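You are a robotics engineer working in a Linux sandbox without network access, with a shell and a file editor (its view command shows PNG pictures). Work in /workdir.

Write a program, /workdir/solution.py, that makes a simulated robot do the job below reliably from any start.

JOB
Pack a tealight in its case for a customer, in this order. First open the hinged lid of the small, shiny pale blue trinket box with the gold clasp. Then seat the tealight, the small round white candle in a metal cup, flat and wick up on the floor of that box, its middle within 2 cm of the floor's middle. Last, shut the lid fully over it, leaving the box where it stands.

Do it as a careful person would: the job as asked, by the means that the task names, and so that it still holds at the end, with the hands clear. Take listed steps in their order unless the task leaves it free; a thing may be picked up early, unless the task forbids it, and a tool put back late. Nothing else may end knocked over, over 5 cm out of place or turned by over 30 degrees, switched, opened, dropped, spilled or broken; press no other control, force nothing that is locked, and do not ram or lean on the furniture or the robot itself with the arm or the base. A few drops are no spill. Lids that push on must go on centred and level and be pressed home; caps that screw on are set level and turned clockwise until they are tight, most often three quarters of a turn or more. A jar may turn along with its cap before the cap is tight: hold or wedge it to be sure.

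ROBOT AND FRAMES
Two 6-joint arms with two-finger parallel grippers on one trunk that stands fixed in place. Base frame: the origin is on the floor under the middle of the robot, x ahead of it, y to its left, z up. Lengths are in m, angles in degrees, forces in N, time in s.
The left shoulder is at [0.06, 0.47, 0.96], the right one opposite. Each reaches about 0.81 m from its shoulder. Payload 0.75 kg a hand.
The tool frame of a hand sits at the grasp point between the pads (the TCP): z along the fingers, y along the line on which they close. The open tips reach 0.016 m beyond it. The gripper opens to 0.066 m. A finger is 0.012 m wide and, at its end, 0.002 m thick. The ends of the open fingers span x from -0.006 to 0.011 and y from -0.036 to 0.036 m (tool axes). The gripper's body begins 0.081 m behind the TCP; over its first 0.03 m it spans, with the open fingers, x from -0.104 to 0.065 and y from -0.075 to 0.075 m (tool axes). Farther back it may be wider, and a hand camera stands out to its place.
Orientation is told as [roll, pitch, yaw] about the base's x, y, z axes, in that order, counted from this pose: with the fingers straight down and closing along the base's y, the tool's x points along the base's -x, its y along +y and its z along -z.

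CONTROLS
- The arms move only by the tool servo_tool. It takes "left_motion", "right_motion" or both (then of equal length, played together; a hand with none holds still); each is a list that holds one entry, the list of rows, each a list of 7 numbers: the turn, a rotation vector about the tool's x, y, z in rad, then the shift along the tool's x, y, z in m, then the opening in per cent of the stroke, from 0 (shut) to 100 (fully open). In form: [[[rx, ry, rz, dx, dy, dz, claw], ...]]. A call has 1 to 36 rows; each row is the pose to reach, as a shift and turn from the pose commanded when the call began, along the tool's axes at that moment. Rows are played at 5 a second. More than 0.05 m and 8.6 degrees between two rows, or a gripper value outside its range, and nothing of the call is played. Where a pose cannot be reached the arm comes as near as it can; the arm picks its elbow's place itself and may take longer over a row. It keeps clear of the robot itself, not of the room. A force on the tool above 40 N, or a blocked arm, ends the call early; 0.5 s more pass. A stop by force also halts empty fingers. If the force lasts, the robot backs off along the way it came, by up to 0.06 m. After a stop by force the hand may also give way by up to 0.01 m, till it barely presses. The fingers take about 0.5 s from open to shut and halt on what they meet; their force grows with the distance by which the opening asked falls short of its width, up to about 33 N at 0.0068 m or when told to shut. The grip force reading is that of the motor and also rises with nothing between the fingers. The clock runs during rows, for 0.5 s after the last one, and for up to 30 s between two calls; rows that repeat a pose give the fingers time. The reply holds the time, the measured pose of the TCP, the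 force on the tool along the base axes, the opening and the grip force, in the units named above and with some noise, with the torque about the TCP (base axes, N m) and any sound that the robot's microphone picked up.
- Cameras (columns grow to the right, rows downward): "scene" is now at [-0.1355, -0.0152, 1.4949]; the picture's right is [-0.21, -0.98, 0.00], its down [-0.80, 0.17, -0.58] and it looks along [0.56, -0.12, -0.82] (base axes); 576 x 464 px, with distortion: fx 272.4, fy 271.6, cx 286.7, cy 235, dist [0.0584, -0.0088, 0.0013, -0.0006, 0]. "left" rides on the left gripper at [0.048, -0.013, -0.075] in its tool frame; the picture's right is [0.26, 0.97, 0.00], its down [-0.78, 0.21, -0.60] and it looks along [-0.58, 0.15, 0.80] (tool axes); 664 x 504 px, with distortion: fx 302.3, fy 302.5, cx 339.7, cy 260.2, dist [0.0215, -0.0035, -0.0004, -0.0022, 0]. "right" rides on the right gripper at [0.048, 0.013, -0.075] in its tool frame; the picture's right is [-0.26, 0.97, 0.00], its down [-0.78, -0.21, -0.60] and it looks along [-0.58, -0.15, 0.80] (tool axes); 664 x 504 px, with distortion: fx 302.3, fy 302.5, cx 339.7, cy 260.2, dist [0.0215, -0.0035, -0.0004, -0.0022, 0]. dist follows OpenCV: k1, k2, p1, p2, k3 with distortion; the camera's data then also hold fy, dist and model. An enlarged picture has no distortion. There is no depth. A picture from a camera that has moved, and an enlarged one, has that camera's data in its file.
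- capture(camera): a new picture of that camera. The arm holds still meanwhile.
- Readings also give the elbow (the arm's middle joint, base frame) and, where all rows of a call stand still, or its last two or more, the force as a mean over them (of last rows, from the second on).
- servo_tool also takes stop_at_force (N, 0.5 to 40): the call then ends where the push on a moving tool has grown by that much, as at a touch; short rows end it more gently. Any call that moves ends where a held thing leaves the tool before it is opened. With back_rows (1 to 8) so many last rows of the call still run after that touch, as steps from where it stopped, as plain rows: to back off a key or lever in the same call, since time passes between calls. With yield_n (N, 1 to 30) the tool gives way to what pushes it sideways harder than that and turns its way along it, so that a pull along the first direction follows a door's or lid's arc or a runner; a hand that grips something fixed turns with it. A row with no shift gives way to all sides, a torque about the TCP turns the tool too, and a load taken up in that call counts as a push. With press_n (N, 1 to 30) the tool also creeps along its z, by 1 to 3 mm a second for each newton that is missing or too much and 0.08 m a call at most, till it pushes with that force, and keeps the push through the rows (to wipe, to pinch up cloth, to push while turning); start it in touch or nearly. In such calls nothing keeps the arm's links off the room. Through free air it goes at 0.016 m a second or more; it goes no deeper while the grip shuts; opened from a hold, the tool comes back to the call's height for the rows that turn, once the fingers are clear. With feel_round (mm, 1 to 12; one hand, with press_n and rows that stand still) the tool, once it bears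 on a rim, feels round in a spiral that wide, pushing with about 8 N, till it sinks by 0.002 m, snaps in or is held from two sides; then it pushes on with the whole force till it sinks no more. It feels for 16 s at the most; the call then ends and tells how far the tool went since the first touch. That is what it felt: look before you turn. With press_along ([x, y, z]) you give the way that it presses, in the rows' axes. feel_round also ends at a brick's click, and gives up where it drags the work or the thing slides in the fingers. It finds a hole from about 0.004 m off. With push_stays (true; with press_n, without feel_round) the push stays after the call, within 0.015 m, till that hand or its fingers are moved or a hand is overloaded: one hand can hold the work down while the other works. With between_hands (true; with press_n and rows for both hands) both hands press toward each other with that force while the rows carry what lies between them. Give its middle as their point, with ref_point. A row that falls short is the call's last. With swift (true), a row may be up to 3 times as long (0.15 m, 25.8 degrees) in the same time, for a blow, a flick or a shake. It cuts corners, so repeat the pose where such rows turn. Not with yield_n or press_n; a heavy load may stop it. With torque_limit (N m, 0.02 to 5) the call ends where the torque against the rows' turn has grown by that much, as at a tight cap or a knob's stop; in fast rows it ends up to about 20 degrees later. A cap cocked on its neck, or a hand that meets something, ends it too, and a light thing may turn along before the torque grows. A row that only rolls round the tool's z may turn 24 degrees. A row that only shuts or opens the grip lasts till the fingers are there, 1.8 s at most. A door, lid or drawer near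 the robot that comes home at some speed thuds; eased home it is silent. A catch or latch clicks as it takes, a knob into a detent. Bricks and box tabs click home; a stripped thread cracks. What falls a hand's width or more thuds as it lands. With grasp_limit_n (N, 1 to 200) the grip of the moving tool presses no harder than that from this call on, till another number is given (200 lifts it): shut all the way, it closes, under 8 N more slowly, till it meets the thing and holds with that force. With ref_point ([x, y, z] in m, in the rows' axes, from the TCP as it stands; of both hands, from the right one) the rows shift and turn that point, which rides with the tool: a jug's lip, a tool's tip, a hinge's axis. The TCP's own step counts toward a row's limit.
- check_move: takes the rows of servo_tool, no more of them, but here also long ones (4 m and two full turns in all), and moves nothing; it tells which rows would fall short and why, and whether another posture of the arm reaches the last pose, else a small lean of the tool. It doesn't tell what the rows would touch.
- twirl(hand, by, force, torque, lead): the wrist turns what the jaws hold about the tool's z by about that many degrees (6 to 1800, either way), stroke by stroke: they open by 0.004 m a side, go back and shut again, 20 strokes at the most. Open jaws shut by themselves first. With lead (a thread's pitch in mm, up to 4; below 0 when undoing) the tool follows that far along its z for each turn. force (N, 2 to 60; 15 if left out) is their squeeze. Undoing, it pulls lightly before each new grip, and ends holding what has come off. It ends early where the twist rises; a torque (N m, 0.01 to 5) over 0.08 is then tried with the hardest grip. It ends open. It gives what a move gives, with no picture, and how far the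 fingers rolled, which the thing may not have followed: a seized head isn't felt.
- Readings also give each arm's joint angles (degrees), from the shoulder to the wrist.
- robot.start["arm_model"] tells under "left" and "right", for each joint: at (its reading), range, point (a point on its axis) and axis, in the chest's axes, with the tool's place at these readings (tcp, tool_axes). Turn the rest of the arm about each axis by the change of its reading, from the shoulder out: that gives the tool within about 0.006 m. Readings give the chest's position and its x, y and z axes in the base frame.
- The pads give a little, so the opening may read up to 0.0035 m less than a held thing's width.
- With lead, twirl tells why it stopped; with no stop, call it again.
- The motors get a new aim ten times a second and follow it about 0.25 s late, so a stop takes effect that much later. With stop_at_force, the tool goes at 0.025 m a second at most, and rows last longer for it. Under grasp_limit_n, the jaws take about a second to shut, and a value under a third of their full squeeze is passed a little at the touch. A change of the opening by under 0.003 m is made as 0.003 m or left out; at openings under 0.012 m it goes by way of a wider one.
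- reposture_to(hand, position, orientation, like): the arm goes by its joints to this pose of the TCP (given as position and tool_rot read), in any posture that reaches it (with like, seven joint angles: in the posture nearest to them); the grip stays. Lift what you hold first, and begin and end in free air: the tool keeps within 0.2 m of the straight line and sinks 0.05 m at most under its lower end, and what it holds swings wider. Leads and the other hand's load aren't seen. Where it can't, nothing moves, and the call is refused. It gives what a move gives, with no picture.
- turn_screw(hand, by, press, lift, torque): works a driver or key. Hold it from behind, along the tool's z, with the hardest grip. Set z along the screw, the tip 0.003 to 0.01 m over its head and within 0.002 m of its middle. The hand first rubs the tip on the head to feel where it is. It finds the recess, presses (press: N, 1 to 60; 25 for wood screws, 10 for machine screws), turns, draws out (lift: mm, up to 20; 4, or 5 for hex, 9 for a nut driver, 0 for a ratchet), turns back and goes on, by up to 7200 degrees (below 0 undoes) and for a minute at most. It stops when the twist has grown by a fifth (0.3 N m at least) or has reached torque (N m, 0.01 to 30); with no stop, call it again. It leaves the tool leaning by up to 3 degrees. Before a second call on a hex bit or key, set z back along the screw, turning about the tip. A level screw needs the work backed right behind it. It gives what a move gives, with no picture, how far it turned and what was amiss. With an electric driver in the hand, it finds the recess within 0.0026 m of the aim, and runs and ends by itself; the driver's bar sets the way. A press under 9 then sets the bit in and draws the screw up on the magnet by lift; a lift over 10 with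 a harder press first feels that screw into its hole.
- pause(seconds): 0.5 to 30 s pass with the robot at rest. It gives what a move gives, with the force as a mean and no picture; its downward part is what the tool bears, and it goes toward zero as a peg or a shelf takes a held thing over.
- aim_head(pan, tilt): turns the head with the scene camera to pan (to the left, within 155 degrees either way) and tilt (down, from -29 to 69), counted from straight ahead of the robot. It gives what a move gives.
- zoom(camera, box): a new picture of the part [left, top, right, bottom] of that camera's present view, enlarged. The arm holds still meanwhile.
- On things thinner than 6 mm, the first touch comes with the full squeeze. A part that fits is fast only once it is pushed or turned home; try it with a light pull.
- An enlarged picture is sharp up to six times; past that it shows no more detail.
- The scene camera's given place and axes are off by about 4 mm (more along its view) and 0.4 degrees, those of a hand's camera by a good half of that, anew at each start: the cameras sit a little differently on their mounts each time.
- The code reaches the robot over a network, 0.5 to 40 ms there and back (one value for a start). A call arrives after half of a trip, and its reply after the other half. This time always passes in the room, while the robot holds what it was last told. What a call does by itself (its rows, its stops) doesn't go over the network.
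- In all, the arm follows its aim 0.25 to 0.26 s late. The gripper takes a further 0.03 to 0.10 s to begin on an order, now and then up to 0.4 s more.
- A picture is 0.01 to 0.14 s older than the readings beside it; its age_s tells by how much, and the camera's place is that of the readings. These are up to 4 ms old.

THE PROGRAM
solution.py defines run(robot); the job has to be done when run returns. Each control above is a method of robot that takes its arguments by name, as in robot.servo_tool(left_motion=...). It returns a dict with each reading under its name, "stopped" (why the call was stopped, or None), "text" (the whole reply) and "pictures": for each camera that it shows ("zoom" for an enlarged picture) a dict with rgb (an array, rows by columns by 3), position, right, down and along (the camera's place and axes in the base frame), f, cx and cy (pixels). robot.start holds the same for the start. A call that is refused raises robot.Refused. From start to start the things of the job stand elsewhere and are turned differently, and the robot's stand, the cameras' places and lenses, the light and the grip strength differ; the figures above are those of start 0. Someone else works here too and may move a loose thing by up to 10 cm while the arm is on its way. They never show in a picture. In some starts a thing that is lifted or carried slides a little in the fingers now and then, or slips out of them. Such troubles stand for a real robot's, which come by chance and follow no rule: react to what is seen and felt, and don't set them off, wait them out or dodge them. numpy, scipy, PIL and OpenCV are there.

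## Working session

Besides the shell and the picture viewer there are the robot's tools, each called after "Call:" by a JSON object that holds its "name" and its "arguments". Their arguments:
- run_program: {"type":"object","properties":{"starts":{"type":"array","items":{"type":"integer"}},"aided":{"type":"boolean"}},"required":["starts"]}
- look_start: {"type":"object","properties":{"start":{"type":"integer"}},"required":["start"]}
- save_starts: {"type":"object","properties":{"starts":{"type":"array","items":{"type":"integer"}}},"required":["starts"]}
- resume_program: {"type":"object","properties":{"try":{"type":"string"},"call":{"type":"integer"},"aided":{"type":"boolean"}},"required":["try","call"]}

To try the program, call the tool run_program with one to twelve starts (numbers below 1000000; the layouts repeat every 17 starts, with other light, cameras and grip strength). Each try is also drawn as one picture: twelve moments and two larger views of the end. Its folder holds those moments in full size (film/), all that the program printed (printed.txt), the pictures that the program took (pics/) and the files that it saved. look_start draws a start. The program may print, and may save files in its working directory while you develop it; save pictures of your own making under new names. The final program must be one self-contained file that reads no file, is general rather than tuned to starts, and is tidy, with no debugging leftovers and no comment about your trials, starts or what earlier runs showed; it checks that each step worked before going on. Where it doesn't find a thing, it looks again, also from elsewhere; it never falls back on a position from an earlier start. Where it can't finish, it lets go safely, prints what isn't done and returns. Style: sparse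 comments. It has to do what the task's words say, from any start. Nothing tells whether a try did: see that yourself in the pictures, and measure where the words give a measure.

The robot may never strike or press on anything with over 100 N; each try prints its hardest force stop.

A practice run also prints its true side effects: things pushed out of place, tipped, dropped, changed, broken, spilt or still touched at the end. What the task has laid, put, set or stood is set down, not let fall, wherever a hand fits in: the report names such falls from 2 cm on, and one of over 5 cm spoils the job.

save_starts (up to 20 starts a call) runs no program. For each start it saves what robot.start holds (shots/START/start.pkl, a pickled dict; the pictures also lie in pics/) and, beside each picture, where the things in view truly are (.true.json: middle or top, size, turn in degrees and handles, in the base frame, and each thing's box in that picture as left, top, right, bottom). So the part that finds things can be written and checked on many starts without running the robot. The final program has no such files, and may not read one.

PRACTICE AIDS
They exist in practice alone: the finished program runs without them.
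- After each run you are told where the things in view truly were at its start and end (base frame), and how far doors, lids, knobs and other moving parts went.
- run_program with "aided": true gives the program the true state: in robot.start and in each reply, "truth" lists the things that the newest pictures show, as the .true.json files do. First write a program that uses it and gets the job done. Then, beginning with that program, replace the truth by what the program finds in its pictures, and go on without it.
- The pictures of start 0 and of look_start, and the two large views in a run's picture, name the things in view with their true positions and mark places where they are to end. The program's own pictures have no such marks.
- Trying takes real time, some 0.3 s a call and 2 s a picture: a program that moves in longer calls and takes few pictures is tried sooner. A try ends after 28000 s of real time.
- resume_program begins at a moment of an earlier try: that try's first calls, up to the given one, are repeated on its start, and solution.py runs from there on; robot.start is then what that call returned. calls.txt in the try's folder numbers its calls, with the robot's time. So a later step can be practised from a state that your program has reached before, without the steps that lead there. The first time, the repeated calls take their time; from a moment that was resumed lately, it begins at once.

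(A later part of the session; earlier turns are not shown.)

```bash
cd /workdir/dev; cat mk.sh; cat p1.py
```

```text
#!/bin/bash
# mk.sh [final] : assemble solution.py
cd /workdir/dev
if [ "$1" = final ]; then cat p1.py p2.py p3.py p4.py > ../solution.py; else cat p1.py p2.py p3.py p4.py dbg.py $1 > ../solution.py; fi
python3 -m py_compile ../solution.py && wc -l ../solution.py
"""Open the trinket box, seat the tealight on its floor and shut the lid.

Lengths are in metres and angles in degrees. The box's frame has its origin under
the middle of the box, x toward the clasp and z up.
"""
from collections import namedtuple
from itertools import product

import cv2
import numpy as np
from scipy import ndimage
from scipy.spatial.transform import Rotation

COUNTER = 0.92
WORK_MIDDLE, WORK_HALF = np.array([0.47, 0.05, COUNTER]), (0.27, 0.45)
UP = np.array([0.0, 0.0, 1.0])
FINGERS_DOWN = np.diag([-1.0, 1.0, -1.0])
STROKE = 0.066
PAD = np.array([0.003, 0.0, 0.0135])

BOX = np.array([0.0425, 0.060, 0.045])
WALL = 0.0045
FLOOR = 0.005
HINGE = np.array([-0.0445, 0.0, 0.045])
LID_OPEN = 105.0
TAB = np.array([0.0535, 0.0, 0.048])
TAB_WIDTH = 0.024
CANDLE_RADIUS = 0.019
CANDLE_HEIGHT = 0.016
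RELEASE_GAP = 0.046
PINCH_FORCE, GRIP_FORCE = 3, 14
TRIES = 12

Part = namedtuple("Part", "centre axes half rounding blue")
Fit = namedtuple("Fit", "position axes lid score seen")
Plan = namedtuple("Plan", "cost arm x position axes")


class Setback(Exception):
    """A step did not work out and may be tried again."""


class Slip(Setback):
    """What was held has left the pads."""


def turn(order, *angles):
    angles = np.stack(np.broadcast_arrays(*angles), -1)
    flat = Rotation.from_euler(order, angles.reshape(-1, len(order)), degrees=True)
    return flat.as_matrix().reshape(angles.shape[:-1] + (3, 3))


def tool_axes(yaw, tilt, roll=0.0):
    return turn("ZYX", yaw, -tilt, roll) @ FINGERS_DOWN


def length(v):
    return np.linalg.norm(v, axis=-1)


def unit(v):
    return v / (length(v)[..., None] + 1e-12)


def ring(count):
    a = np.arange(count) * 2 * np.pi / count
    return np.c_[np.cos(a), np.sin(a), 0 * a]


# ---------------------------------------------------------------- shapes

def box_parts(lid):
    """Body, lid, the lid's gold plate and the clasp, as rounded blocks."""
    swing = turn("Y", -lid)

    def on_lid(centre, half, rounding, blue):
        return Part(HINGE + swing @ (centre - HINGE), swing, np.array(half), rounding, blue)

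    return [Part(UP * BOX[2] / 2, np.eye(3), BOX * [1, 1, 0.5], 0.004, True),
            on_lid((0, 0, 0.052), (0.0412, 0.0587, 0.0046), 0.004, True),
            on_lid((0, 0, 0.0464), (0.0428, 0.0607, 0.0012), 0, False),
            on_lid((0.0495, 0, 0.0481), (0.0078, TAB_WIDTH / 2, 0.0025), 0, False)]


def block_distance(points, centre, half):
    q = np.abs(points - centre) - half
    return length(np.maximum(q, 0)) + np.minimum(q.max(-1), 0)


def ray_depths(parts, eye, points):
    """Where the rays from the eye enter each part; 1 is at the points themselves."""
    depths = []
    for part in parts:
        start, ray = (eye - part.centre) @ part.axes, (points - eye) @ part.axes + 1e-12
        half = part.half - 0.3 * part.rounding
        a, b = (-half - start) / ray, (half - start) / ray
        enter, leave = np.minimum(a, b).max(1), np.maximum(a, b).min(1)
        depths.append(np.where((enter < leave) & (enter > 0), enter, np.inf))
    return np.array(depths)


def silhouette(part, eye, spacing=0.003):
    eye, core = (eye - part.centre) @ part.axes, part.half - part.rounding
    points, normals = [np.zeros((0, 3))], [np.zeros((0, 3))]
    for a, i, j in ((0, 1, 2), (1, 2, 0), (2, 0, 1)):
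        count = int(2 * (core[a] - 0.001) / spacing)
        for si, sj in ((-1, -1), (-1, 1), (1, -1), (1, 1)):
            if count < 2 or (si * eye[i] > part.half[i]) == (sj * eye[j] > part.half[j]):
                continue
            edge, out = np.zeros((count, 3)), np.zeros(3)
            edge[:, a] = (np.arange(count) - (count - 1) / 2) * spacing
            edge[:, i], edge[:, j] = si * core[i], sj * core[j]
            out[i], out[j] = eye[j] - edge[0, j], edge[0, i] - eye[i]
            out = unit(out) * np.sign(out[i] * si + out[j] * sj)
            points.append(edge + part.rounding * out)
            normals.append(np.tile(out, (count, 1)))
    return part.centre + np.vstack(points) @ part.axes.T, np.vstack(normals) @ part.axes.T


def box_edges(eye, lid):
    """Visible borders between blue, background and gold: points, normals away from the bluer side, parts."""
    parts = box_parts(lid)
    outlines = [silhouette(part, eye) for part in parts]
    points, normals = (np.vstack(column) for column in zip(*outlines))
    owner = np.repeat(np.arange(len(parts)), [len(p) for p, _ in outlines])
    own = owner, np.arange(len(owner))
    inside, on, beside = (ray_depths(parts, eye, points + step * normals) for step in (-0.001, 0, 0.0012))
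    inside[own], on[own], beside[own] = np.minimum(inside[own], 1), np.inf, np.inf
    blue = np.array([1 if part.blue else -1 for part in parts])
    side = np.sign(blue[inside.argmin(0)] - blue[beside.argmin(0)] * np.isfinite(beside.min(0)))
    keep = (on.min(0) > 0.99) & (side != 0)
    if lid < 20:
        keep &= (owner > 0) | (points[:, 2] < BOX[2] - 0.006)
    return points[keep], (normals * side[:, None])[keep], owner[keep]


def finger_corners(gap, side, depths):
    """Corners of a finger's cross-sections at these distances from its tip."""
    d = np.asarray(depths)
    front = np.interp(d, [0, 0.05, 0.062, 0.072], [0.0085, 0.019, 0.031, 0.024])
    back = np.interp(d, [0, 0.065, 0.072], [-0.0017, -0.027, -0.02])
    inner, outer = gap / 2 + np.minimum(0.1 * d, 0.004), gap / 2 + np.minimum(0.002 + 0.4 * d, 0.027)
    return np.stack([np.c_[x, side * y, 0.016 - d]
                     for x, y in ((front, outer), (back, inner), (front, inner), (back, outer))])


def block_frame(low, high, spacing=0.011):
    ticks = [np.linspace(a, b, int(np.ceil((b - a) / spacing)) + 1) for a, b in zip(low, high)]
    grid = np.stack(np.meshgrid(*ticks, indexing="ij"), -1).reshape(-1, 3)
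    return grid[(np.isclose(grid, low) | np.isclose(grid, high)).sum(1) >= 2]


HAND_BODY = np.vstack([
    block_frame((-0.035, -0.077, -0.103), (0.022, 0.077, -0.073)),
    block_frame((0.038, -0.022, -0.093), (0.064, 0.022, -0.069), 0.022),
    block_frame((-0.105, -0.024, -0.135), (-0.085, 0.024, -0.092), 0.024),
    block_frame((-0.085, -0.022, -0.135), (-0.040, 0.022, -0.107), 0.015),
    block_frame((-0.040, -0.030, -0.230), (0.030, 0.030, -0.110), 0.030)])


def hand_points(gap):
    fingers = [finger_corners(gap, side, np.arange(0, 0.09, 0.006)).reshape(-1, 3) for side in (-1, 1)]
    return np.vstack(fingers + [HAND_BODY])


# ---------------------------------------------------------------- pictures

class View:
    """A picture with its camera."""

    def __init__(self, picture):
        self.rgb = np.ascontiguousarray(picture["rgb"])
        self.eye = np.array(picture["position"], float)
        self.axes = np.array([picture[k] for k in ("right", "down", "along")], float).T
        self.focal = np.array([picture["f"], picture.get("fy", picture["f"])])
        self.middle = np.array([picture["cx"], picture["cy"]])
        self.dist = picture.get("dist", np.zeros(5))
        self.size = np.array(self.rgb.shape[1::-1])
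        self.hidden = np.zeros(self.rgb.shape[:2], np.float32)
        smooth = cv2.GaussianBlur(self.rgb.astype(np.float32), (0, 0), 0.8)
        red, green, blue = np.moveaxis(smooth, 2, 0)
        self.logs = np.log(smooth + 20)
        self.blueness = (blue - red) / (blue + red + 30)
        self.goldlessness = self.blueness + 0.25 * self.logs[..., 2]
        self.whiteness = np.log(np.minimum(red, blue) + 20)
        self.darkness = -np.log((red + green + blue) / 3 + 20)

    def project(self, points):
        local = (points - self.eye) @ self.axes
        x, y = np.moveaxis(np.clip(local[..., :2] / np.maximum(local[..., 2:], 1e-3), -3, 3), -1, 0)
        k1, k2, p1, p2, k3 = self.dist
        r2 = np.minimum(x * x + y * y, 3)
        radial = 1 + k1 * r2 + k2 * r2 ** 2 + k3 * r2 ** 3
        bent = np.stack([x * radial + 2 * p1 * x * y + p2 * (r2 + 2 * x * x),
                         y * radial + 2 * p2 * x * y + p1 * (r2 + 2 * y * y)], -1)
        return bent * self.focal + self.middle

    def pixels_per_metre(self, point):
        return self.focal[0] / ((point - self.eye) @ self.axes[:, 2])

    def read(self, image, points, outside=np.nan):
        return pixel_values(image, self.project(points), outside)

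    def colours(self, points):
        return np.stack([self.read(self.logs[..., c], points, 0) for c in range(3)], -1)

    def open_at(self, points):
        return self.read(self.hidden, points, 1.0) < 0.5


def pixel_values(image, pixels, outside=np.nan):
    return ndimage.map_coordinates(image, [pixels[..., 1], pixels[..., 0]], order=1, cval=outside)


def outline_mask(view, shapes, margin):
    mask = np.zeros(view.hidden.shape, np.uint8)
    for points in shapes:
        cv2.fillConvexPoly(mask, cv2.convexHull(np.round(view.project(points)).astype(np.int32)), 1)
    disc = cv2.getStructuringElement(cv2.MORPH_ELLIPSE, (2 * margin + 1,) * 2)
    return cv2.dilate(mask, disc).astype(np.float32)


def match_edges(view, images, which, points, normals, reach):
    """The steepest fall of the image within reach of each model edge: pixel, normal, height."""
    at = view.project(points)
    along = view.project(points + 0.001 * unit(np.cross(normals, points - view.eye))) - at
    across = unit(along[:, ::-1] * [-1, 1])
    across *= np.sign(((view.project(points + 0.001 * normals) - at) * across).sum(1))[:, None]
    steps = np.arange(-reach - 2, reach + 2.1, 0.5)
    line = at[:, None] + steps[:, None] * across[:, None]
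    values = np.choose(which[:, None], [pixel_values(image, line) for image in images])
    values[pixel_values(view.hidden, line, 1.0) > 0.01] = np.nan
    fall, steps = np.nan_to_num(values[:, :-6] - values[:, 6:]), steps[3:-3]
    k = np.clip((fall * np.exp(-0.5 * (steps / reach) ** 2)).argmax(1), 1, len(steps) - 2)
    a, b, c = (fall[np.arange(len(at)), k + i] for i in (-1, 0, 1))
    offset = steps[k] + 0.5 * np.clip((a - c) / (2 * np.minimum(a - 2 * b + c, -1e-6)), -1, 1)
    return at + offset[:, None] * across, across, b


def fit_edges(view, images, edges, position, axes, lid, pivot, doubt, reaches, contrast):
    """Move a model onto the picture's edges.

    edges(eye, lid) gives points, normals, weights, which ride on the lid and which image shows them.
    doubt is the prior spread of the shift, of the turn about the pivot and of the lid's angle.
    """
    doubt, x = np.asarray(doubt, float), np.zeros(7)

    def pose():
        spin = Rotation.from_rotvec(x[3:6], degrees=True).as_matrix()
        return pivot + x[:3] + spin @ (position - pivot), spin @ axes

    for reach in reaches:
        p, R = pose()
        angle = lid + x[6]
        points, normals, trust, riding, which = edges((view.eye - p) @ R, angle)
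        if len(points) < 8:
            return Fit(p, R, angle, 0.0, 0.0)
        seen = view.open_at(p + points @ R.T)
        target, across, fall = match_edges(view, images, which, p + points @ R.T, normals @ R.T, reach)
        weight = seen * trust * np.clip((fall / contrast - 0.25) / 0.75, 0, 1)
        for _ in range(3):
            p, R = pose()
            sweep = np.radians(np.cross(points - HINGE, [0, 1, 0])) * riding[:, None] @ R.T
            world = p + points @ R.T + sweep * (lid + x[6] - angle)
            at = view.project(world)
            miss = ((target - at) * across).sum(1)
            slope = np.stack([((view.project(world + 1e-4 * e) - at) * across).sum(1) / 1e-4
                              for e in np.eye(3)], 1)
            J = np.c_[slope, np.radians(np.cross(world - pivot - x[:3], slope)), (slope * sweep).sum(1)] * doubt
            w = weight / (1 + (4 * miss / reach) ** 2) / (1 + reach / 2) ** 2
            x += doubt * np.linalg.solve(J.T @ (J * w[:, None]) + np.eye(7),
                                         J.T @ (w * miss) - x / (doubt + 1e-12))
    good = (weight * (np.abs(miss) < reach / 2)).sum()
    return Fit(*pose(), lid + x[6], good / (trust[seen].sum() + 1), trust[seen].sum())


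def fit_rigid(view, image, points, normals, position, axes, doubt, reaches, contrast):
    none = np.zeros(len(points), int)
    edges = points, normals, none + 1, none, none
    return fit_edges(view, [image], lambda *_: edges, position, axes, 0, position, doubt + [0], reaches, contrast)


def fit_box(view, position, axes, lid, pivot, doubt, reaches):
    def edges(eye, angle):
        points, normals, owner = box_edges(eye, angle)
        # Seen at a low angle, the shiny walls and the top of the open lid mirror the counter.
        mirrors = (owner == 0) & (points[:, 2] < BOX[2] - 0.006)
        if lid > 20:
            top = turn("Y", -angle)[:, 2]
            rise = unit(eye - points) @ top
            mirrors |= (owner == 1) & ((points - HINGE) @ top > 0.009) & (rise > 0) & (rise < 0.35)
        trust = np.where(mirrors, 0.2, np.where(owner > 1, 0.6, 1.0))
        return points, normals, trust, owner > 0, ((owner > 1) & (lid > 20)).astype(int)

    return fit_edges(view, [view.blueness, view.goldlessness], edges, position, axes, lid, pivot, doubt, reaches, 0.12)


def fit_candle(view, top, axes, doubt, reaches):
    """Fit the rim of the tealight, where the colour of its wax ends."""
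    out = ring(60)
    wax = np.median(view.colours(top + 0.008 * out), 0)
    change = view.logs - wax
    likeness = -length(change - 0.85 * change.mean(2, keepdims=True))
    return fit_rigid(view, likeness, out * CANDLE_RADIUS, out, top, axes, doubt, reaches, 0.06)


def plan_grid(middle, half, step):
    ticks = [np.arange(m - h, m + h, step) for m, h in zip(middle, half)]
    return np.stack(np.meshgrid(*ticks, [middle[2]], indexing="ij"), -1)[:, :, 0]


def peaks(score, size, count):
    score = np.nan_to_num(score, nan=-9)
    found = np.argwhere((score == ndimage.maximum_filter(score, size)) & (score > -9))
    return [tuple(k) for k in found[np.argsort(-score[tuple(found.T)])[:count]]]


def box_guesses(view, middle, half, lid):
    """Poses of the box in an overview, the likeliest first."""
    grid = plan_grid(middle + UP * (0.045 if lid < 20 else 0.06), half, 0.005)
    blue = np.nan_to_num(view.read(view.blueness, grid), nan=-0.2)
    blob = ndimage.gaussian_filter(blue, 5) - 0.7 * ndimage.gaussian_filter(blue, 18)
    fits = []
    for k in peaks(blob, 17, 3):
        for yaw in range(0, 360, 30):
            axes = turn("Z", yaw)
            guess = np.r_[grid[k][:2], middle[2]] + axes[:, 0] * (0 if lid < 20 else 0.015)
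            fits.append(fit_box(view, guess, axes, lid, guess, [0.05, 0.05, 0.008, 0, 0, 40, 0], (18, 14, 10, 6, 4, 3)))
    return sorted(fits, key=lambda fit: -fit.score)


def clasp_contrast(view, position, axes):
    """How clearly the three free edges of the shut lid's clasp show."""
    def step(first, last, normal):
        across = np.linspace(-0.003, 0.003, 7)[:, None, None] * normal
        colours = view.colours(position + (np.linspace(first, last, 6) + across) @ axes.T)
        return length(colours[2:] - colours[:-2]).mean(1).max()

    left, right = (step((0.05, y, 0.05), (0.055, y, 0.05), (0, 1, 0)) for y in (TAB_WIDTH / 2, -TAB_WIDTH / 2))
    return left * right * step((0.0573, -0.009, 0.05), (0.0573, 0.009, 0.05), (1, 0, 0))


def candle_guesses(view, middle, half, count=4):
    """Places at the height of middle where a white disc of the tealight's size shows."""
    step = 0.002
    grid = plan_grid(middle, half, step)
    white = ndimage.gaussian_filter(np.nan_to_num(view.read(view.whiteness, grid), nan=4.5), 0.8)
    warm = ndimage.gaussian_filter(np.nan_to_num(view.read(view.blueness, grid), nan=-0.2), 0.8)

    def falls(image):
        def shifted(v):
            return ndimage.shift(image, -np.round(v[:2] / step), order=0, mode="nearest")
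        return np.array([shifted(v * 0.013) - shifted(v * 0.023) for v in ring(16)])

    inside = ndimage.uniform_filter(white, 11)
    uneven = np.sqrt(np.maximum(ndimage.uniform_filter(white ** 2, 11) - inside ** 2, 0))
    rim = np.sort(np.minimum(falls(white), 0.4), 0)[2:10].mean(0) + np.clip(falls(warm), 0, 0.1).mean(0)
    score = np.where(view.open_at(grid), rim - uneven, np.nan)
    return [grid[k] for k in peaks(score, 15, count) if score[k] > 0.04]


def wick_contrast(view, top, axes):
    """How much darker the darkest spot near the middle is than the wax around it."""
    spots = plan_grid(np.array([0, 0, 0.001]), (0.005, 0.005), 0.0004).reshape(-1, 3)
    wax = view.read(view.whiteness, top + ring(24) * 0.011 @ axes.T, 0)
    return np.median(wax) - view.read(view.whiteness, top + spots @ axes.T, 9).min()


def bare_counter(view, around):
    """Pixels of the evenly coloured top that surrounds this point, soft shadows included."""
    logs = np.log(cv2.GaussianBlur(view.rgb.astype(np.float32), (0, 0), 1.3) + 10)
    tint = logs - logs.mean(2, keepdims=True)
    crisp = np.abs(logs - cv2.GaussianBlur(logs, (0, 0), 2)).max(2)
    crisp = ndimage.grey_closing(crisp, 3) + np.hypot(*np.gradient(tint, axis=(0, 1))).max(2)
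    near = np.clip(view.project(around + ring(90) * 0.13).astype(int), 0, view.size - 1)
    usual = np.median(tint[near[:, 1], near[:, 0]], 0)
    plain = ndimage.binary_opening((crisp < 0.028) & (length(tint - usual) < 0.16), np.ones((5, 5)))
    labels = ndimage.label(plain)[0]
    votes = np.bincount(labels[near[:, 1], near[:, 0]], minlength=2)
    return ndimage.binary_dilation(labels == votes[1:].argmax() + 1, iterations=3)
```

```bash
cd /workdir/dev; cat p2.py p3.py
```

```text
# ---------------------------------------------------------------- arms

def transposed(axes):
    return np.swapaxes(axes, -1, -2)


def placed(points, position, axes):
    """The points of one frame at each of several poses."""
    return position[..., None, :] + points @ transposed(axes)


def angle_between(a, b):
    return np.degrees(np.arccos(np.clip((unit(a) * unit(b)).sum(-1), -1, 1)))


class Arm:
    """One arm, with what has been learnt of its joints' slack and of where its hand truly is."""

    UPPER, FORE, HAND = 0.3059, 0.300, 0.1997
    SLACK = np.array([[0.15, 2.3, 0.7, 0.3, 0.35, 0.25], [-0.15, 0.25, -0.25, -0.25, -0.3, -0.25]])
    DOUBT = np.array([1.2, 0.8, 1.2, 3.0, 2.0, 2.5, 0.004, 0.004, 0.002])

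    def __init__(self, robot, name):
        self.robot, self.name = robot, name
        self.side = 1 if name == "left" else -1
        self.shoulder = np.array([0.06, 0.47 * self.side, 0.96])
        self.offsets, self.shift = np.zeros(6), np.zeros(3)
        self.distrust()
        self.parked = False
        self.load = None
        self.opening = STROKE
        self.way_out = []
        self.caution = 1
        self.note(robot.start)
        self.aim = self.joints.copy()
        self.home = self.inverse(self.shoulder + [0.24, 0, 0.21], FINGERS_DOWN)[0]
        self.lens = View(robot.start["pictures"][name])
        position, axes = self.pose()
        self.lens.eye, self.lens.axes = (self.lens.eye - position) @ axes, axes.T @ self.lens.axes
        self.align_lens()

    def distrust(self):
        self.slack, self.doubt, self.sighted = self.SLACK.copy(), np.diag(self.DOUBT ** 2), False

    def note(self, reply):
        q = reply[self.name + "_joint angles"]
        self.joints = np.array([-self.side * q[0], q[1] + 11.23, q[3] - 11.23,
                                -self.side * q[4], q[5], -self.side * q[6]])
        self.gap = reply[self.name + "_finger_gap"]

    def links(self, joints):
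        """Elbow, wrist and the tool's axes as the motors read them."""
        q = np.moveaxis(joints, -1, 0)
        upper, fore = turn("ZY", q[0], q[1]), turn("ZY", q[0], q[1] + q[2])
        elbow = self.shoulder + self.UPPER * upper[..., 2]
        return elbow, elbow + self.FORE * fore[..., 2], fore @ turn("ZYZ", *q[3:])

    def read_pose(self, joints):
        _, wrist, axes = self.links(joints)
        return wrist + self.HAND * axes[..., 2], axes

    def pose(self, joints=None):
        position, axes = self.read_pose((self.joints if joints is None else joints) + self.offsets)
        return position + self.shift, axes

    def correct(self, position, axes, noise):
        """Learn the joints' offsets from a sighting of where the hand truly is (a Kalman step)."""
        def apart(p, R):
            return np.concatenate([p - origin, Rotation.from_matrix(R @ frame.T).as_rotvec(degrees=True)], -1)

        origin, frame = self.pose()
        slopes = np.c_[apart(*self.pose(self.joints + 0.01 * np.eye(6))).T / 0.01, np.eye(6, 3)]
        self.doubt += np.diag((self.DOUBT * np.repeat([0.1, 0.5], [6, 3])) ** 2)
        gain = self.doubt @ slopes.T @ np.linalg.inv(slopes @ self.doubt @ slopes.T + np.diag(noise) ** 2)
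        change = gain @ apart(position, axes)
        self.offsets, self.shift = self.offsets + change[:6], self.shift + change[6:]
        self.doubt -= gain @ slopes @ self.doubt

    def inverse(self, position, axes):
        """Joint angles for a true pose, and how far the wrist then is from the shoulder."""
        wrist = position - self.shift - self.HAND * axes[..., 2] - self.shoulder
        stretch = length(wrist)
        bend = np.arccos(np.clip((stretch ** 2 - self.UPPER ** 2 - self.FORE ** 2)
                                 / (2 * self.UPPER * self.FORE), -1, 0.99))
        lean = np.arccos(wrist[..., 2] / stretch) - np.arctan2(self.FORE * np.sin(bend),
                                                               self.UPPER + self.FORE * np.cos(bend))
        pan = np.arctan2(wrist[..., 1], wrist[..., 0])
        rest = transposed(turn("ZY", np.degrees(pan), np.degrees(lean + bend))) @ axes
        joints = [pan, lean, bend, np.arctan2(rest[..., 1, 2], rest[..., 0, 2]),
                  np.arccos(np.clip(rest[..., 2, 2], -1, 1)), np.arctan2(rest[..., 2, 1], -rest[..., 2, 0])]
        return np.degrees(np.stack(joints, -1)) - self.offsets, stretch

    def subdivided(self, way, step, degrees):
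        position, axes = self.read_pose(way)
        turns = np.degrees(Rotation.from_matrix(transposed(axes[:-1]) @ axes[1:]).magnitude())
        turns = np.maximum(turns, np.abs(np.diff(way, axis=0)).max(1))
        counts = np.ceil(np.maximum(length(np.diff(position, axis=0)) / step, turns / degrees) + 1e-9)
        return np.vstack([np.linspace(a, b, int(n) + 1)[1:] for a, b, n in zip(way, way[1:], counts)])

    def play(self, aims, **options):
        for first in range(0, len(aims), 36):
            part = aims[first:first + 36]
            (origin, frame), (position, axes) = self.read_pose(self.aim), self.read_pose(part)
            rows = np.c_[Rotation.from_matrix(frame.T @ axes).as_rotvec(), (position - origin) @ frame,
                         np.full(len(part), min(100, 100 * self.opening / STROKE))]
            reply = self.robot.servo_tool(**{self.name + "_motion": [rows.tolist()]}, **options)
            self.note(reply)
            self.aim = part[-1]
            if reply["stopped"]:
                self.aim = self.joints
                if "left the tool" in reply["stopped"]:
                    raise Slip(reply["stopped"])
                # Near full stretch, joint friction alone can read as a force that stops the arm.
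                self.caution += 6
                raise Setback(reply["stopped"])

    def follow(self, way, step=0.025, stride=0.045):
        """Go through these joint angles, aiming beyond them by each joint's slack."""
        aims, last = [self.aim], self.joints
        heading = np.full(6, -1)
        for goal in self.subdivided(np.vstack([self.joints, way]), step, 7):
            moves = np.abs(goal - last) > 0.06
            heading = np.where(moves, goal > last, heading)
            aims.append(np.where(moves, goal - self.slack[heading, range(6)], aims[-1]))
            last = np.where(moves, goal, last)
        self.play(self.subdivided(np.array(aims + aims[-1:]), stride, 8))
        return heading

    def settle(self, way, step=0.025, tolerance=0.0013):
        """Follow the way and correct its end till the readings agree."""
        goal, misses = way[-1], [np.full(3, np.inf)]
        for attempt in range(4):
            heading = self.follow([goal], step, 0.013) if attempt else self.follow(way, step)
            for j in np.flatnonzero(heading >= 0):
                k = heading[j], j
                felt = np.clip(self.joints[j] - self.aim[j], self.SLACK[k] - 0.9, self.SLACK[k] + 0.9)
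                self.slack[k] += 0.7 * (felt - self.slack[k])
            misses.append(self.pose()[0] - self.pose(goal)[0])
            if length(misses[-1]) < tolerance:
                return
            far = length(misses[-1]) > tolerance + 0.005
            if far and length(misses[-1] - misses[-2]) < 0.002:
                break
        if far:
            self.distrust()
            raise Setback(f"the {self.name} hand did not get where it was sent")

    def open_to(self, gap):
        self.opening = gap
        self.play(np.tile(self.aim, (3, 1)))

    def grip(self, force, width):
        self.opening = 0.0
        for _ in range(3):
            self.play(np.tile(self.aim, (4, 1)), grasp_limit_n=force)
            if self.gap < width + 0.001:
                break
        if not self.holds(width):
            raise Setback(f"the {self.name} hand did not get a good hold")

    def holds(self, width):
        return -0.005 < self.gap - width < 0.003

    def reposture(self, joints):
        position, axes = self.read_pose(joints)
        angles = Rotation.from_matrix(axes @ FINGERS_DOWN).as_euler("xyz", degrees=True)
        self.note(self.robot.reposture_to(hand=self.name, position=position.tolist(), orientation=angles.tolist()))
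        self.aim = joints

    def align_lens(self):
        """Find where the camera sits on its mount from the outline of the open fingers."""
        points, normals = [], []
        for side in (-1, 1):
            front, back = finger_corners(self.gap, side, np.arange(0.003, 0.04, 0.003))[:2]
            tip = np.linspace(*finger_corners(self.gap, side, [0.0])[1:3, 0], 9)
            for edge, normal in ((front, (1, 0.3 * side, 0)), (back, (-1, -0.5 * side, 0)), (tip, (0, -side, 0.5))):
                points.append(edge)
                normals.append(np.tile(unit(np.array(normal)), (len(edge), 1)))
        fit = fit_rigid(self.lens, self.lens.darkness, np.vstack(points), np.vstack(normals), np.zeros(3), np.eye(3),
                        [0.003] * 3 + [0] * 3, (25, 15, 8, 5, 4), 0.5)
        if fit.score > 0.3:
            self.lens.eye = self.lens.eye - fit.position

    def blind_spots(self, load=None):
        """What the fingers and their load hide from the hand's camera."""
        shapes = [finger_corners(self.gap, side, np.arange(0, 0.08, 0.006)).reshape(-1, 3) for side in (-1, 1)]
        return outline_mask(self.lens, shapes + ([] if load is None else [load]), 6)

    def look(self):
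        view = View(self.robot.capture(camera=self.name)["pictures"][self.name])
        position, axes = self.pose()
        view.eye, view.axes = position + axes @ self.lens.eye, axes @ self.lens.axes
        view.hidden = self.blind_spots()
        return view


# ---------------------------------------------------------------- planning

def over(value, limit, scale):
    return (np.maximum(value - limit, 0) / scale) ** 2


def search(cost, starts, spread, near=None):
    """Minimise a cost that takes many candidates at once, from the best few starts or close to near."""
    random = np.random.default_rng(0)
    pool = np.array(starts if near is None else [near], float)
    costs = np.concatenate([cost(pool[k:k + 100]) for k in range(0, len(pool), 100)])
    for k, (kept, tries) in enumerate([(12, 8)] * 4 + [(4, 15)] * 4 + [(2, 25)] * 4):
        best = np.argsort(costs)[:kept]
        steps = random.normal(size=(len(best), tries, len(spread))) * spread * 0.82 ** k
        trial = np.hstack([pool[best, None], pool[best, None] + steps])
        scores = cost(trial.reshape(-1, len(spread))).reshape(len(best), -1)
        if near is not None:
            scores += 0.5 * length((trial - near) / (spread + 1e-9)) ** 2
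        pool, costs = trial[range(len(best)), scores.argmin(1)], scores.min(1)
    return costs.min(), pool[costs.argmin()]


def candle_points(top, axes):
    rim = ring(12) * CANDLE_RADIUS
    return placed(np.vstack([rim, rim - UP * CANDLE_HEIGHT]), top, axes)


def box_corners(box):
    signs = np.array(list(product((-1, 1), repeat=3)))
    return [placed(placed(signs * part.half, part.centre, part.axes), box.position, box.axes)
            for part in box_parts(box.lid)]


class Clutter:
    """Distances to whatever else stands on the counter, judged from its outline in an overview."""

    CELL, TALLEST = 0.01, 0.125

    def __init__(self, view, box, shapes):
        plan = plan_grid(WORK_MIDDLE, WORK_HALF, self.CELL)
        self.origin = plan[0, 0]
        levels = np.arange(0, 0.25, self.CELL)
        cells = plan[:, :, None] + levels[:, None] * UP
        bare = bare_counter(view, box.position).astype(np.float32)
        known = outline_mask(view, shapes, 8)
        self.bare = view.read(bare, plan, 0) > 0.5
        covered = view.read(np.maximum(bare, known), cells, 1) < 0.5
        footing = ndimage.binary_opening(covered[..., 0] & (np.cumsum(self.bare, 0) > 1), np.ones((3, 3)))
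        labels = ndimage.label(footing)[0]
        footing &= np.bincount(labels.ravel())[labels] > 30
        solid = np.logical_and.accumulate(covered, 2) & footing[..., None] & (levels < self.TALLEST)
        self.distances = ndimage.distance_transform_edt(~solid, self.CELL) - self.CELL / 2

    def distance(self, points):
        index = np.moveaxis((points - self.origin) / self.CELL, -1, 0)
        return ndimage.map_coordinates(self.distances, index, order=1, mode="nearest")

    def free_spots(self, margin):
        spots = np.argwhere(ndimage.distance_transform_edt(self.bare, self.CELL) > margin)
        return self.origin + np.c_[spots * self.CELL, np.zeros(len(spots))]


class Planner:
    """Chooses hand poses that are within reach and clear of everything."""

    def __init__(self):
        self.box = self.clutter = None

    def box_distance(self, points, lid):
        local = (points - self.box.position) @ self.box.axes
        body, top, plate, tab = box_parts(0)
        outside = block_distance(local, body.centre, body.half)
        hollow = block_distance(local, UP * BOX[2], BOX - [WALL, WALL, -1])
        on_lid = (local - HINGE) @ turn("Y", -np.asarray(lid, float)) + HINGE
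        cover = np.minimum(block_distance(on_lid, top.centre, top.half - top.rounding) - top.rounding,
                           block_distance(on_lid, plate.centre, plate.half))
        return np.minimum(np.maximum(outside, -hollow), cover), block_distance(on_lid, tab.centre, tab.half)

    def room(self, arm, joints, gap, load=None, lid=None):
        """The least clearance of hand, load and forearm. With lid given, the clasp may be touched."""
        position, axes = arm.pose(joints)
        shape = hand_points(gap)
        elbow, wrist, _ = arm.links(joints)
        groups = [(placed(shape, position, axes), 0.06 * (0.016 - shape[:, 2])),
                  (np.moveaxis(np.linspace(elbow, wrist, 10), 0, -2), 0.035)]
        if load is not None:
            groups.append((placed(load, position, axes), 0))
        rooms = []
        for points, padding in groups:
            box, tab = self.box_distance(points, self.box.lid if lid is None else lid)
            others = np.minimum(self.clutter.distance(points), points[..., 2] - COUNTER + 0.008)
            rooms.append((np.minimum(others, box if lid is not None else np.minimum(box, tab)) - padding).min(-1))
        return np.min(rooms, 0)

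    def penalty(self, arm, position, axes, gap, wanted, **scene):
        """What speaks against each series of poses; the last axis runs along the series."""
        joints, stretch = arm.inverse(position, axes)
        lean, bend, roll = joints[..., 1], joints[..., 4], joints[..., 5]
        strain = (arm.caution * over(stretch, 0.57, 0.01) + over(stretch, 0.597, 0.0006) + over(lean, 73, 1)
                  + over(bend, 116, 1) + over(-bend, -15, 1) + over(np.abs(roll), 162, 1.2)
                  + over(np.abs(joints[..., 3]), 80, 5)).max(-1) + over(np.ptp(roll, axis=-1), 120, 1)
        hopeful = strain < strain.min() + 150
        crowding = np.full(len(strain), 100.0)
        room = self.room(arm, joints[hopeful], gap, **scene)
        crowding[hopeful] = (over(-room, -wanted, 0.002) + over(-room, -0.3 * wanted, 0.0005)).max(-1)
        return strain + crowding

    def route(self, arm, goal, wanted):
        """Joint angles from here to the goal, raised at the shoulder wherever that is needed."""
        way = np.linspace(arm.joints, goal, 21)
        lifts = np.arange(0, 36, 1.5)
        raised = way[:, None] - lifts[:, None] * np.eye(6)[1]
        room = self.room(arm, raised, arm.gap, arm.load)
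        share = np.linspace(0, 0.05, len(way))
        wanted = np.minimum(wanted, np.minimum(room[0, 0] + 3 * share, room[-1, 0] + 3 * share[::-1]))
        need = lifts[np.minimum(room - wanted[:, None], -1e-6).argmax(1)]
        way[:, 1] -= ndimage.maximum_filter1d(need, 3)
        return np.vstack([way, goal])

    def outward(self, lids):
        return (self.box.axes @ turn("Y", -lids))[..., 0]

    def off_clasp(self, lids, axes):
        """The step that takes the fingers clear of the clasp."""
        return 0.025 * unit((0.4 + 4 * lids[:, None] / LID_OPEN) * self.outward(lids) - axes[..., 2])

    def swinging(self, x, lids):
        """Poses that pinch the clasp's edges, with a pose off the clasp at either end.

        x holds the hand's lean at the start, middle and end, its twist at both ends, and its facing.
        """
        lids = np.r_[lids[0], lids, lids[-1]]
        share = lids / LID_OPEN
        lean = x[:, :3] @ np.array([(1 - share) * (1 - 2 * share), 4 * share * (1 - share), share * (2 * share - 1)])
        twist = x[:, 3:5] @ np.array([1 - share, share])
        axes = self.box.axes @ turn("YXY", -lids, twist, lids + lean) @ turn("Z", x[:, 5:6]) @ FINGERS_DOWN
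        position = self.box.position + (HINGE + turn("Y", -lids) @ (TAB - HINGE)) @ self.box.axes.T - axes @ PAD
        position[:, [0, -1]] += self.off_clasp(lids, axes)[:, [0, -1]]
        return position, axes

    def swing(self, arm, lids, near=None):
        """How to carry the lid by its clasp through these angles."""
        few = np.linspace(lids[0], lids[-1], 7)
        wanted = np.r_[0.009, np.full(len(few), 0.003), 0.009]

        def cost(x):
            manner = (((x[:, 3:5] / 4) ** 2).sum(1) + ((x[:, 0] - x[:, 2] - 30) / 40) ** 2
                      + ((x[:, 0] - 15) / 25) ** 2 + ((x[:, 0] - 2 * x[:, 1] + x[:, 2]) / 15) ** 2
                      + over(x[:, 2] - x[:, 0], 20, 7) + 3 * (x[:, 5] == 0) - 2 * arm.sighted)
            return manner + self.penalty(arm, *self.swinging(x, few), TAB_WIDTH + 0.006, wanted,
                                         lid=np.r_[few[0], few, few[-1]])

        starts = [(a, (a + b) / 2, b, twist, twist, facing) for a in range(-30, 50, 15) for b in range(-50, 70, 22)
                  for twist in (-8, 8) for facing in (0, 180)]
        value, x = search(cost, starts, np.array([7, 7, 7, 4, 4, 0]), near)
        return Plan(value, arm, x, *(series[0] for series in self.swinging(x[None], lids)))

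    def lowering(self, arm, x, foot, load=None):
        """Poses on the way down to a tealight that stands, or is to stand, at foot.

        x holds yaw, tilt, roll, a lean toward the shoulder at the top, and an offset from foot.
        """
        axes = tool_axes(*x.T[:3])
        tips = np.vstack([finger_corners(2 * CANDLE_RADIUS, side, [0.0])[:, 0] for side in (-1, 1)])
        if load is None:
            middle, height = PAD, 0.0035 - (axes[:, 2] @ tips.T).min(1)
        else:
            middle, height = load.mean(0), -(axes[:, 2] @ np.vstack([load, tips]).T).min(1)
        middle_at = foot + np.c_[x[:, 4:], height + axes[:, 2] @ middle]
        share = np.linspace(1, 0, 4)
        about = unit(np.cross(foot - arm.shoulder, UP))
        leans = Rotation.from_rotvec(np.outer(x[:, 3:4] * share, about), degrees=True).as_matrix()
        axes = leans.reshape(-1, len(share), 3, 3) @ axes[:, None]
        rise = 0.056 if self.in_box(foot) else 0.045
        return middle_at[:, None] + np.outer(share, rise * UP) - axes @ middle, axes

    def handling(self, arm, foot, taking, tilt=None, near=None):
        """How to take the tealight at foot or set it down there; tilt is that of a matching grasp."""
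        load = None if taking else arm.load
        gap = STROKE if taking and not self.in_box(foot) else RELEASE_GAP

        def cost(x):
            position, axes = self.lowering(arm, x, foot, load)
            manner = (x[:, 3] / 6) ** 2 + (length(x[:, 4:]) / 0.003) ** 2
            if load is not None:
                manner += (angle_between(axes[:, -1] @ (load[0] - load[12]), UP) / 5) ** 2
                manner += (length(axes[:, 0, :, 0] - arm.pose()[1][:, 0])) ** 2
            else:
                manner += (x[:, 2] / 4) ** 2 + over(np.abs(x[:, 1]), 35, 4)
                manner += ((x[:, 1] - 15) / 20) ** 2 if tilt is None else ((x[:, 1] - tilt) / 4) ** 2
            return manner + self.penalty(arm, position, axes, gap, 0.009)

        starts = list(product(range(-180, 180, 15), range(-30, 50, 10), [0], [4], [0], [0]))
        leeway = 0 if taking else 0.003
        value, x = search(cost, starts, np.array([10, 6, 4, 3, leeway, leeway]), near)
        return Plan(value, arm, x, *(series[0] for series in self.lowering(arm, x[None], foot, load)))

    def in_box(self, point):
        return bool((np.abs((point - self.box.position) @ self.box.axes)[:2] < BOX[:2]).all())

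    def viewpoint(self, arm, position, axes, spot):
        """A pose close to this one from which the hand's camera sees the spot, or else the box."""
        arm.lens.hidden = arm.blind_spots()
        body, top, _, tab = box_corners(self.box)
        marks = np.vstack([body[1::2], top[1::2], tab[1::2]]) if spot is None else spot + 0.03 * ring(12)
        lid_up = self.box.axes @ turn("Y", -self.box.lid)[:, 2]

        def poses(x):
            return position + x[:, :3], axes @ turn("YX", x[:, 3], x[:, 4])

        def cost(x):
            p, R = poses(x)
            seen = arm.lens.open_at((marks - p[:, None]) @ R).mean(1)
            manner = (length(x[:, :3]) / 0.04) ** 2 + (length(x[:, 3:]) / 7) ** 2 + over(-seen, -0.95, 0.08)
            if spot is None:
                rise = unit(p + R @ arm.lens.eye - top.mean(0)) @ lid_up
                manner += over(-np.abs(rise), -0.45, 0.12)
            return manner + self.penalty(arm, p[:, None], R[:, None], arm.gap, 0.03)

        starts = [(x, y, z, lean, 0) for x, y in product((-0.06, 0, 0.06), repeat=2)
                  for z in (0.02, 0.06, 0.1) for lean in (-15, 0, 15)]
        _, x = search(cost, starts, np.array([0.02, 0.02, 0.02, 6, 4]))
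        return arm.inverse(*poses(x[None]))[0][0]
```

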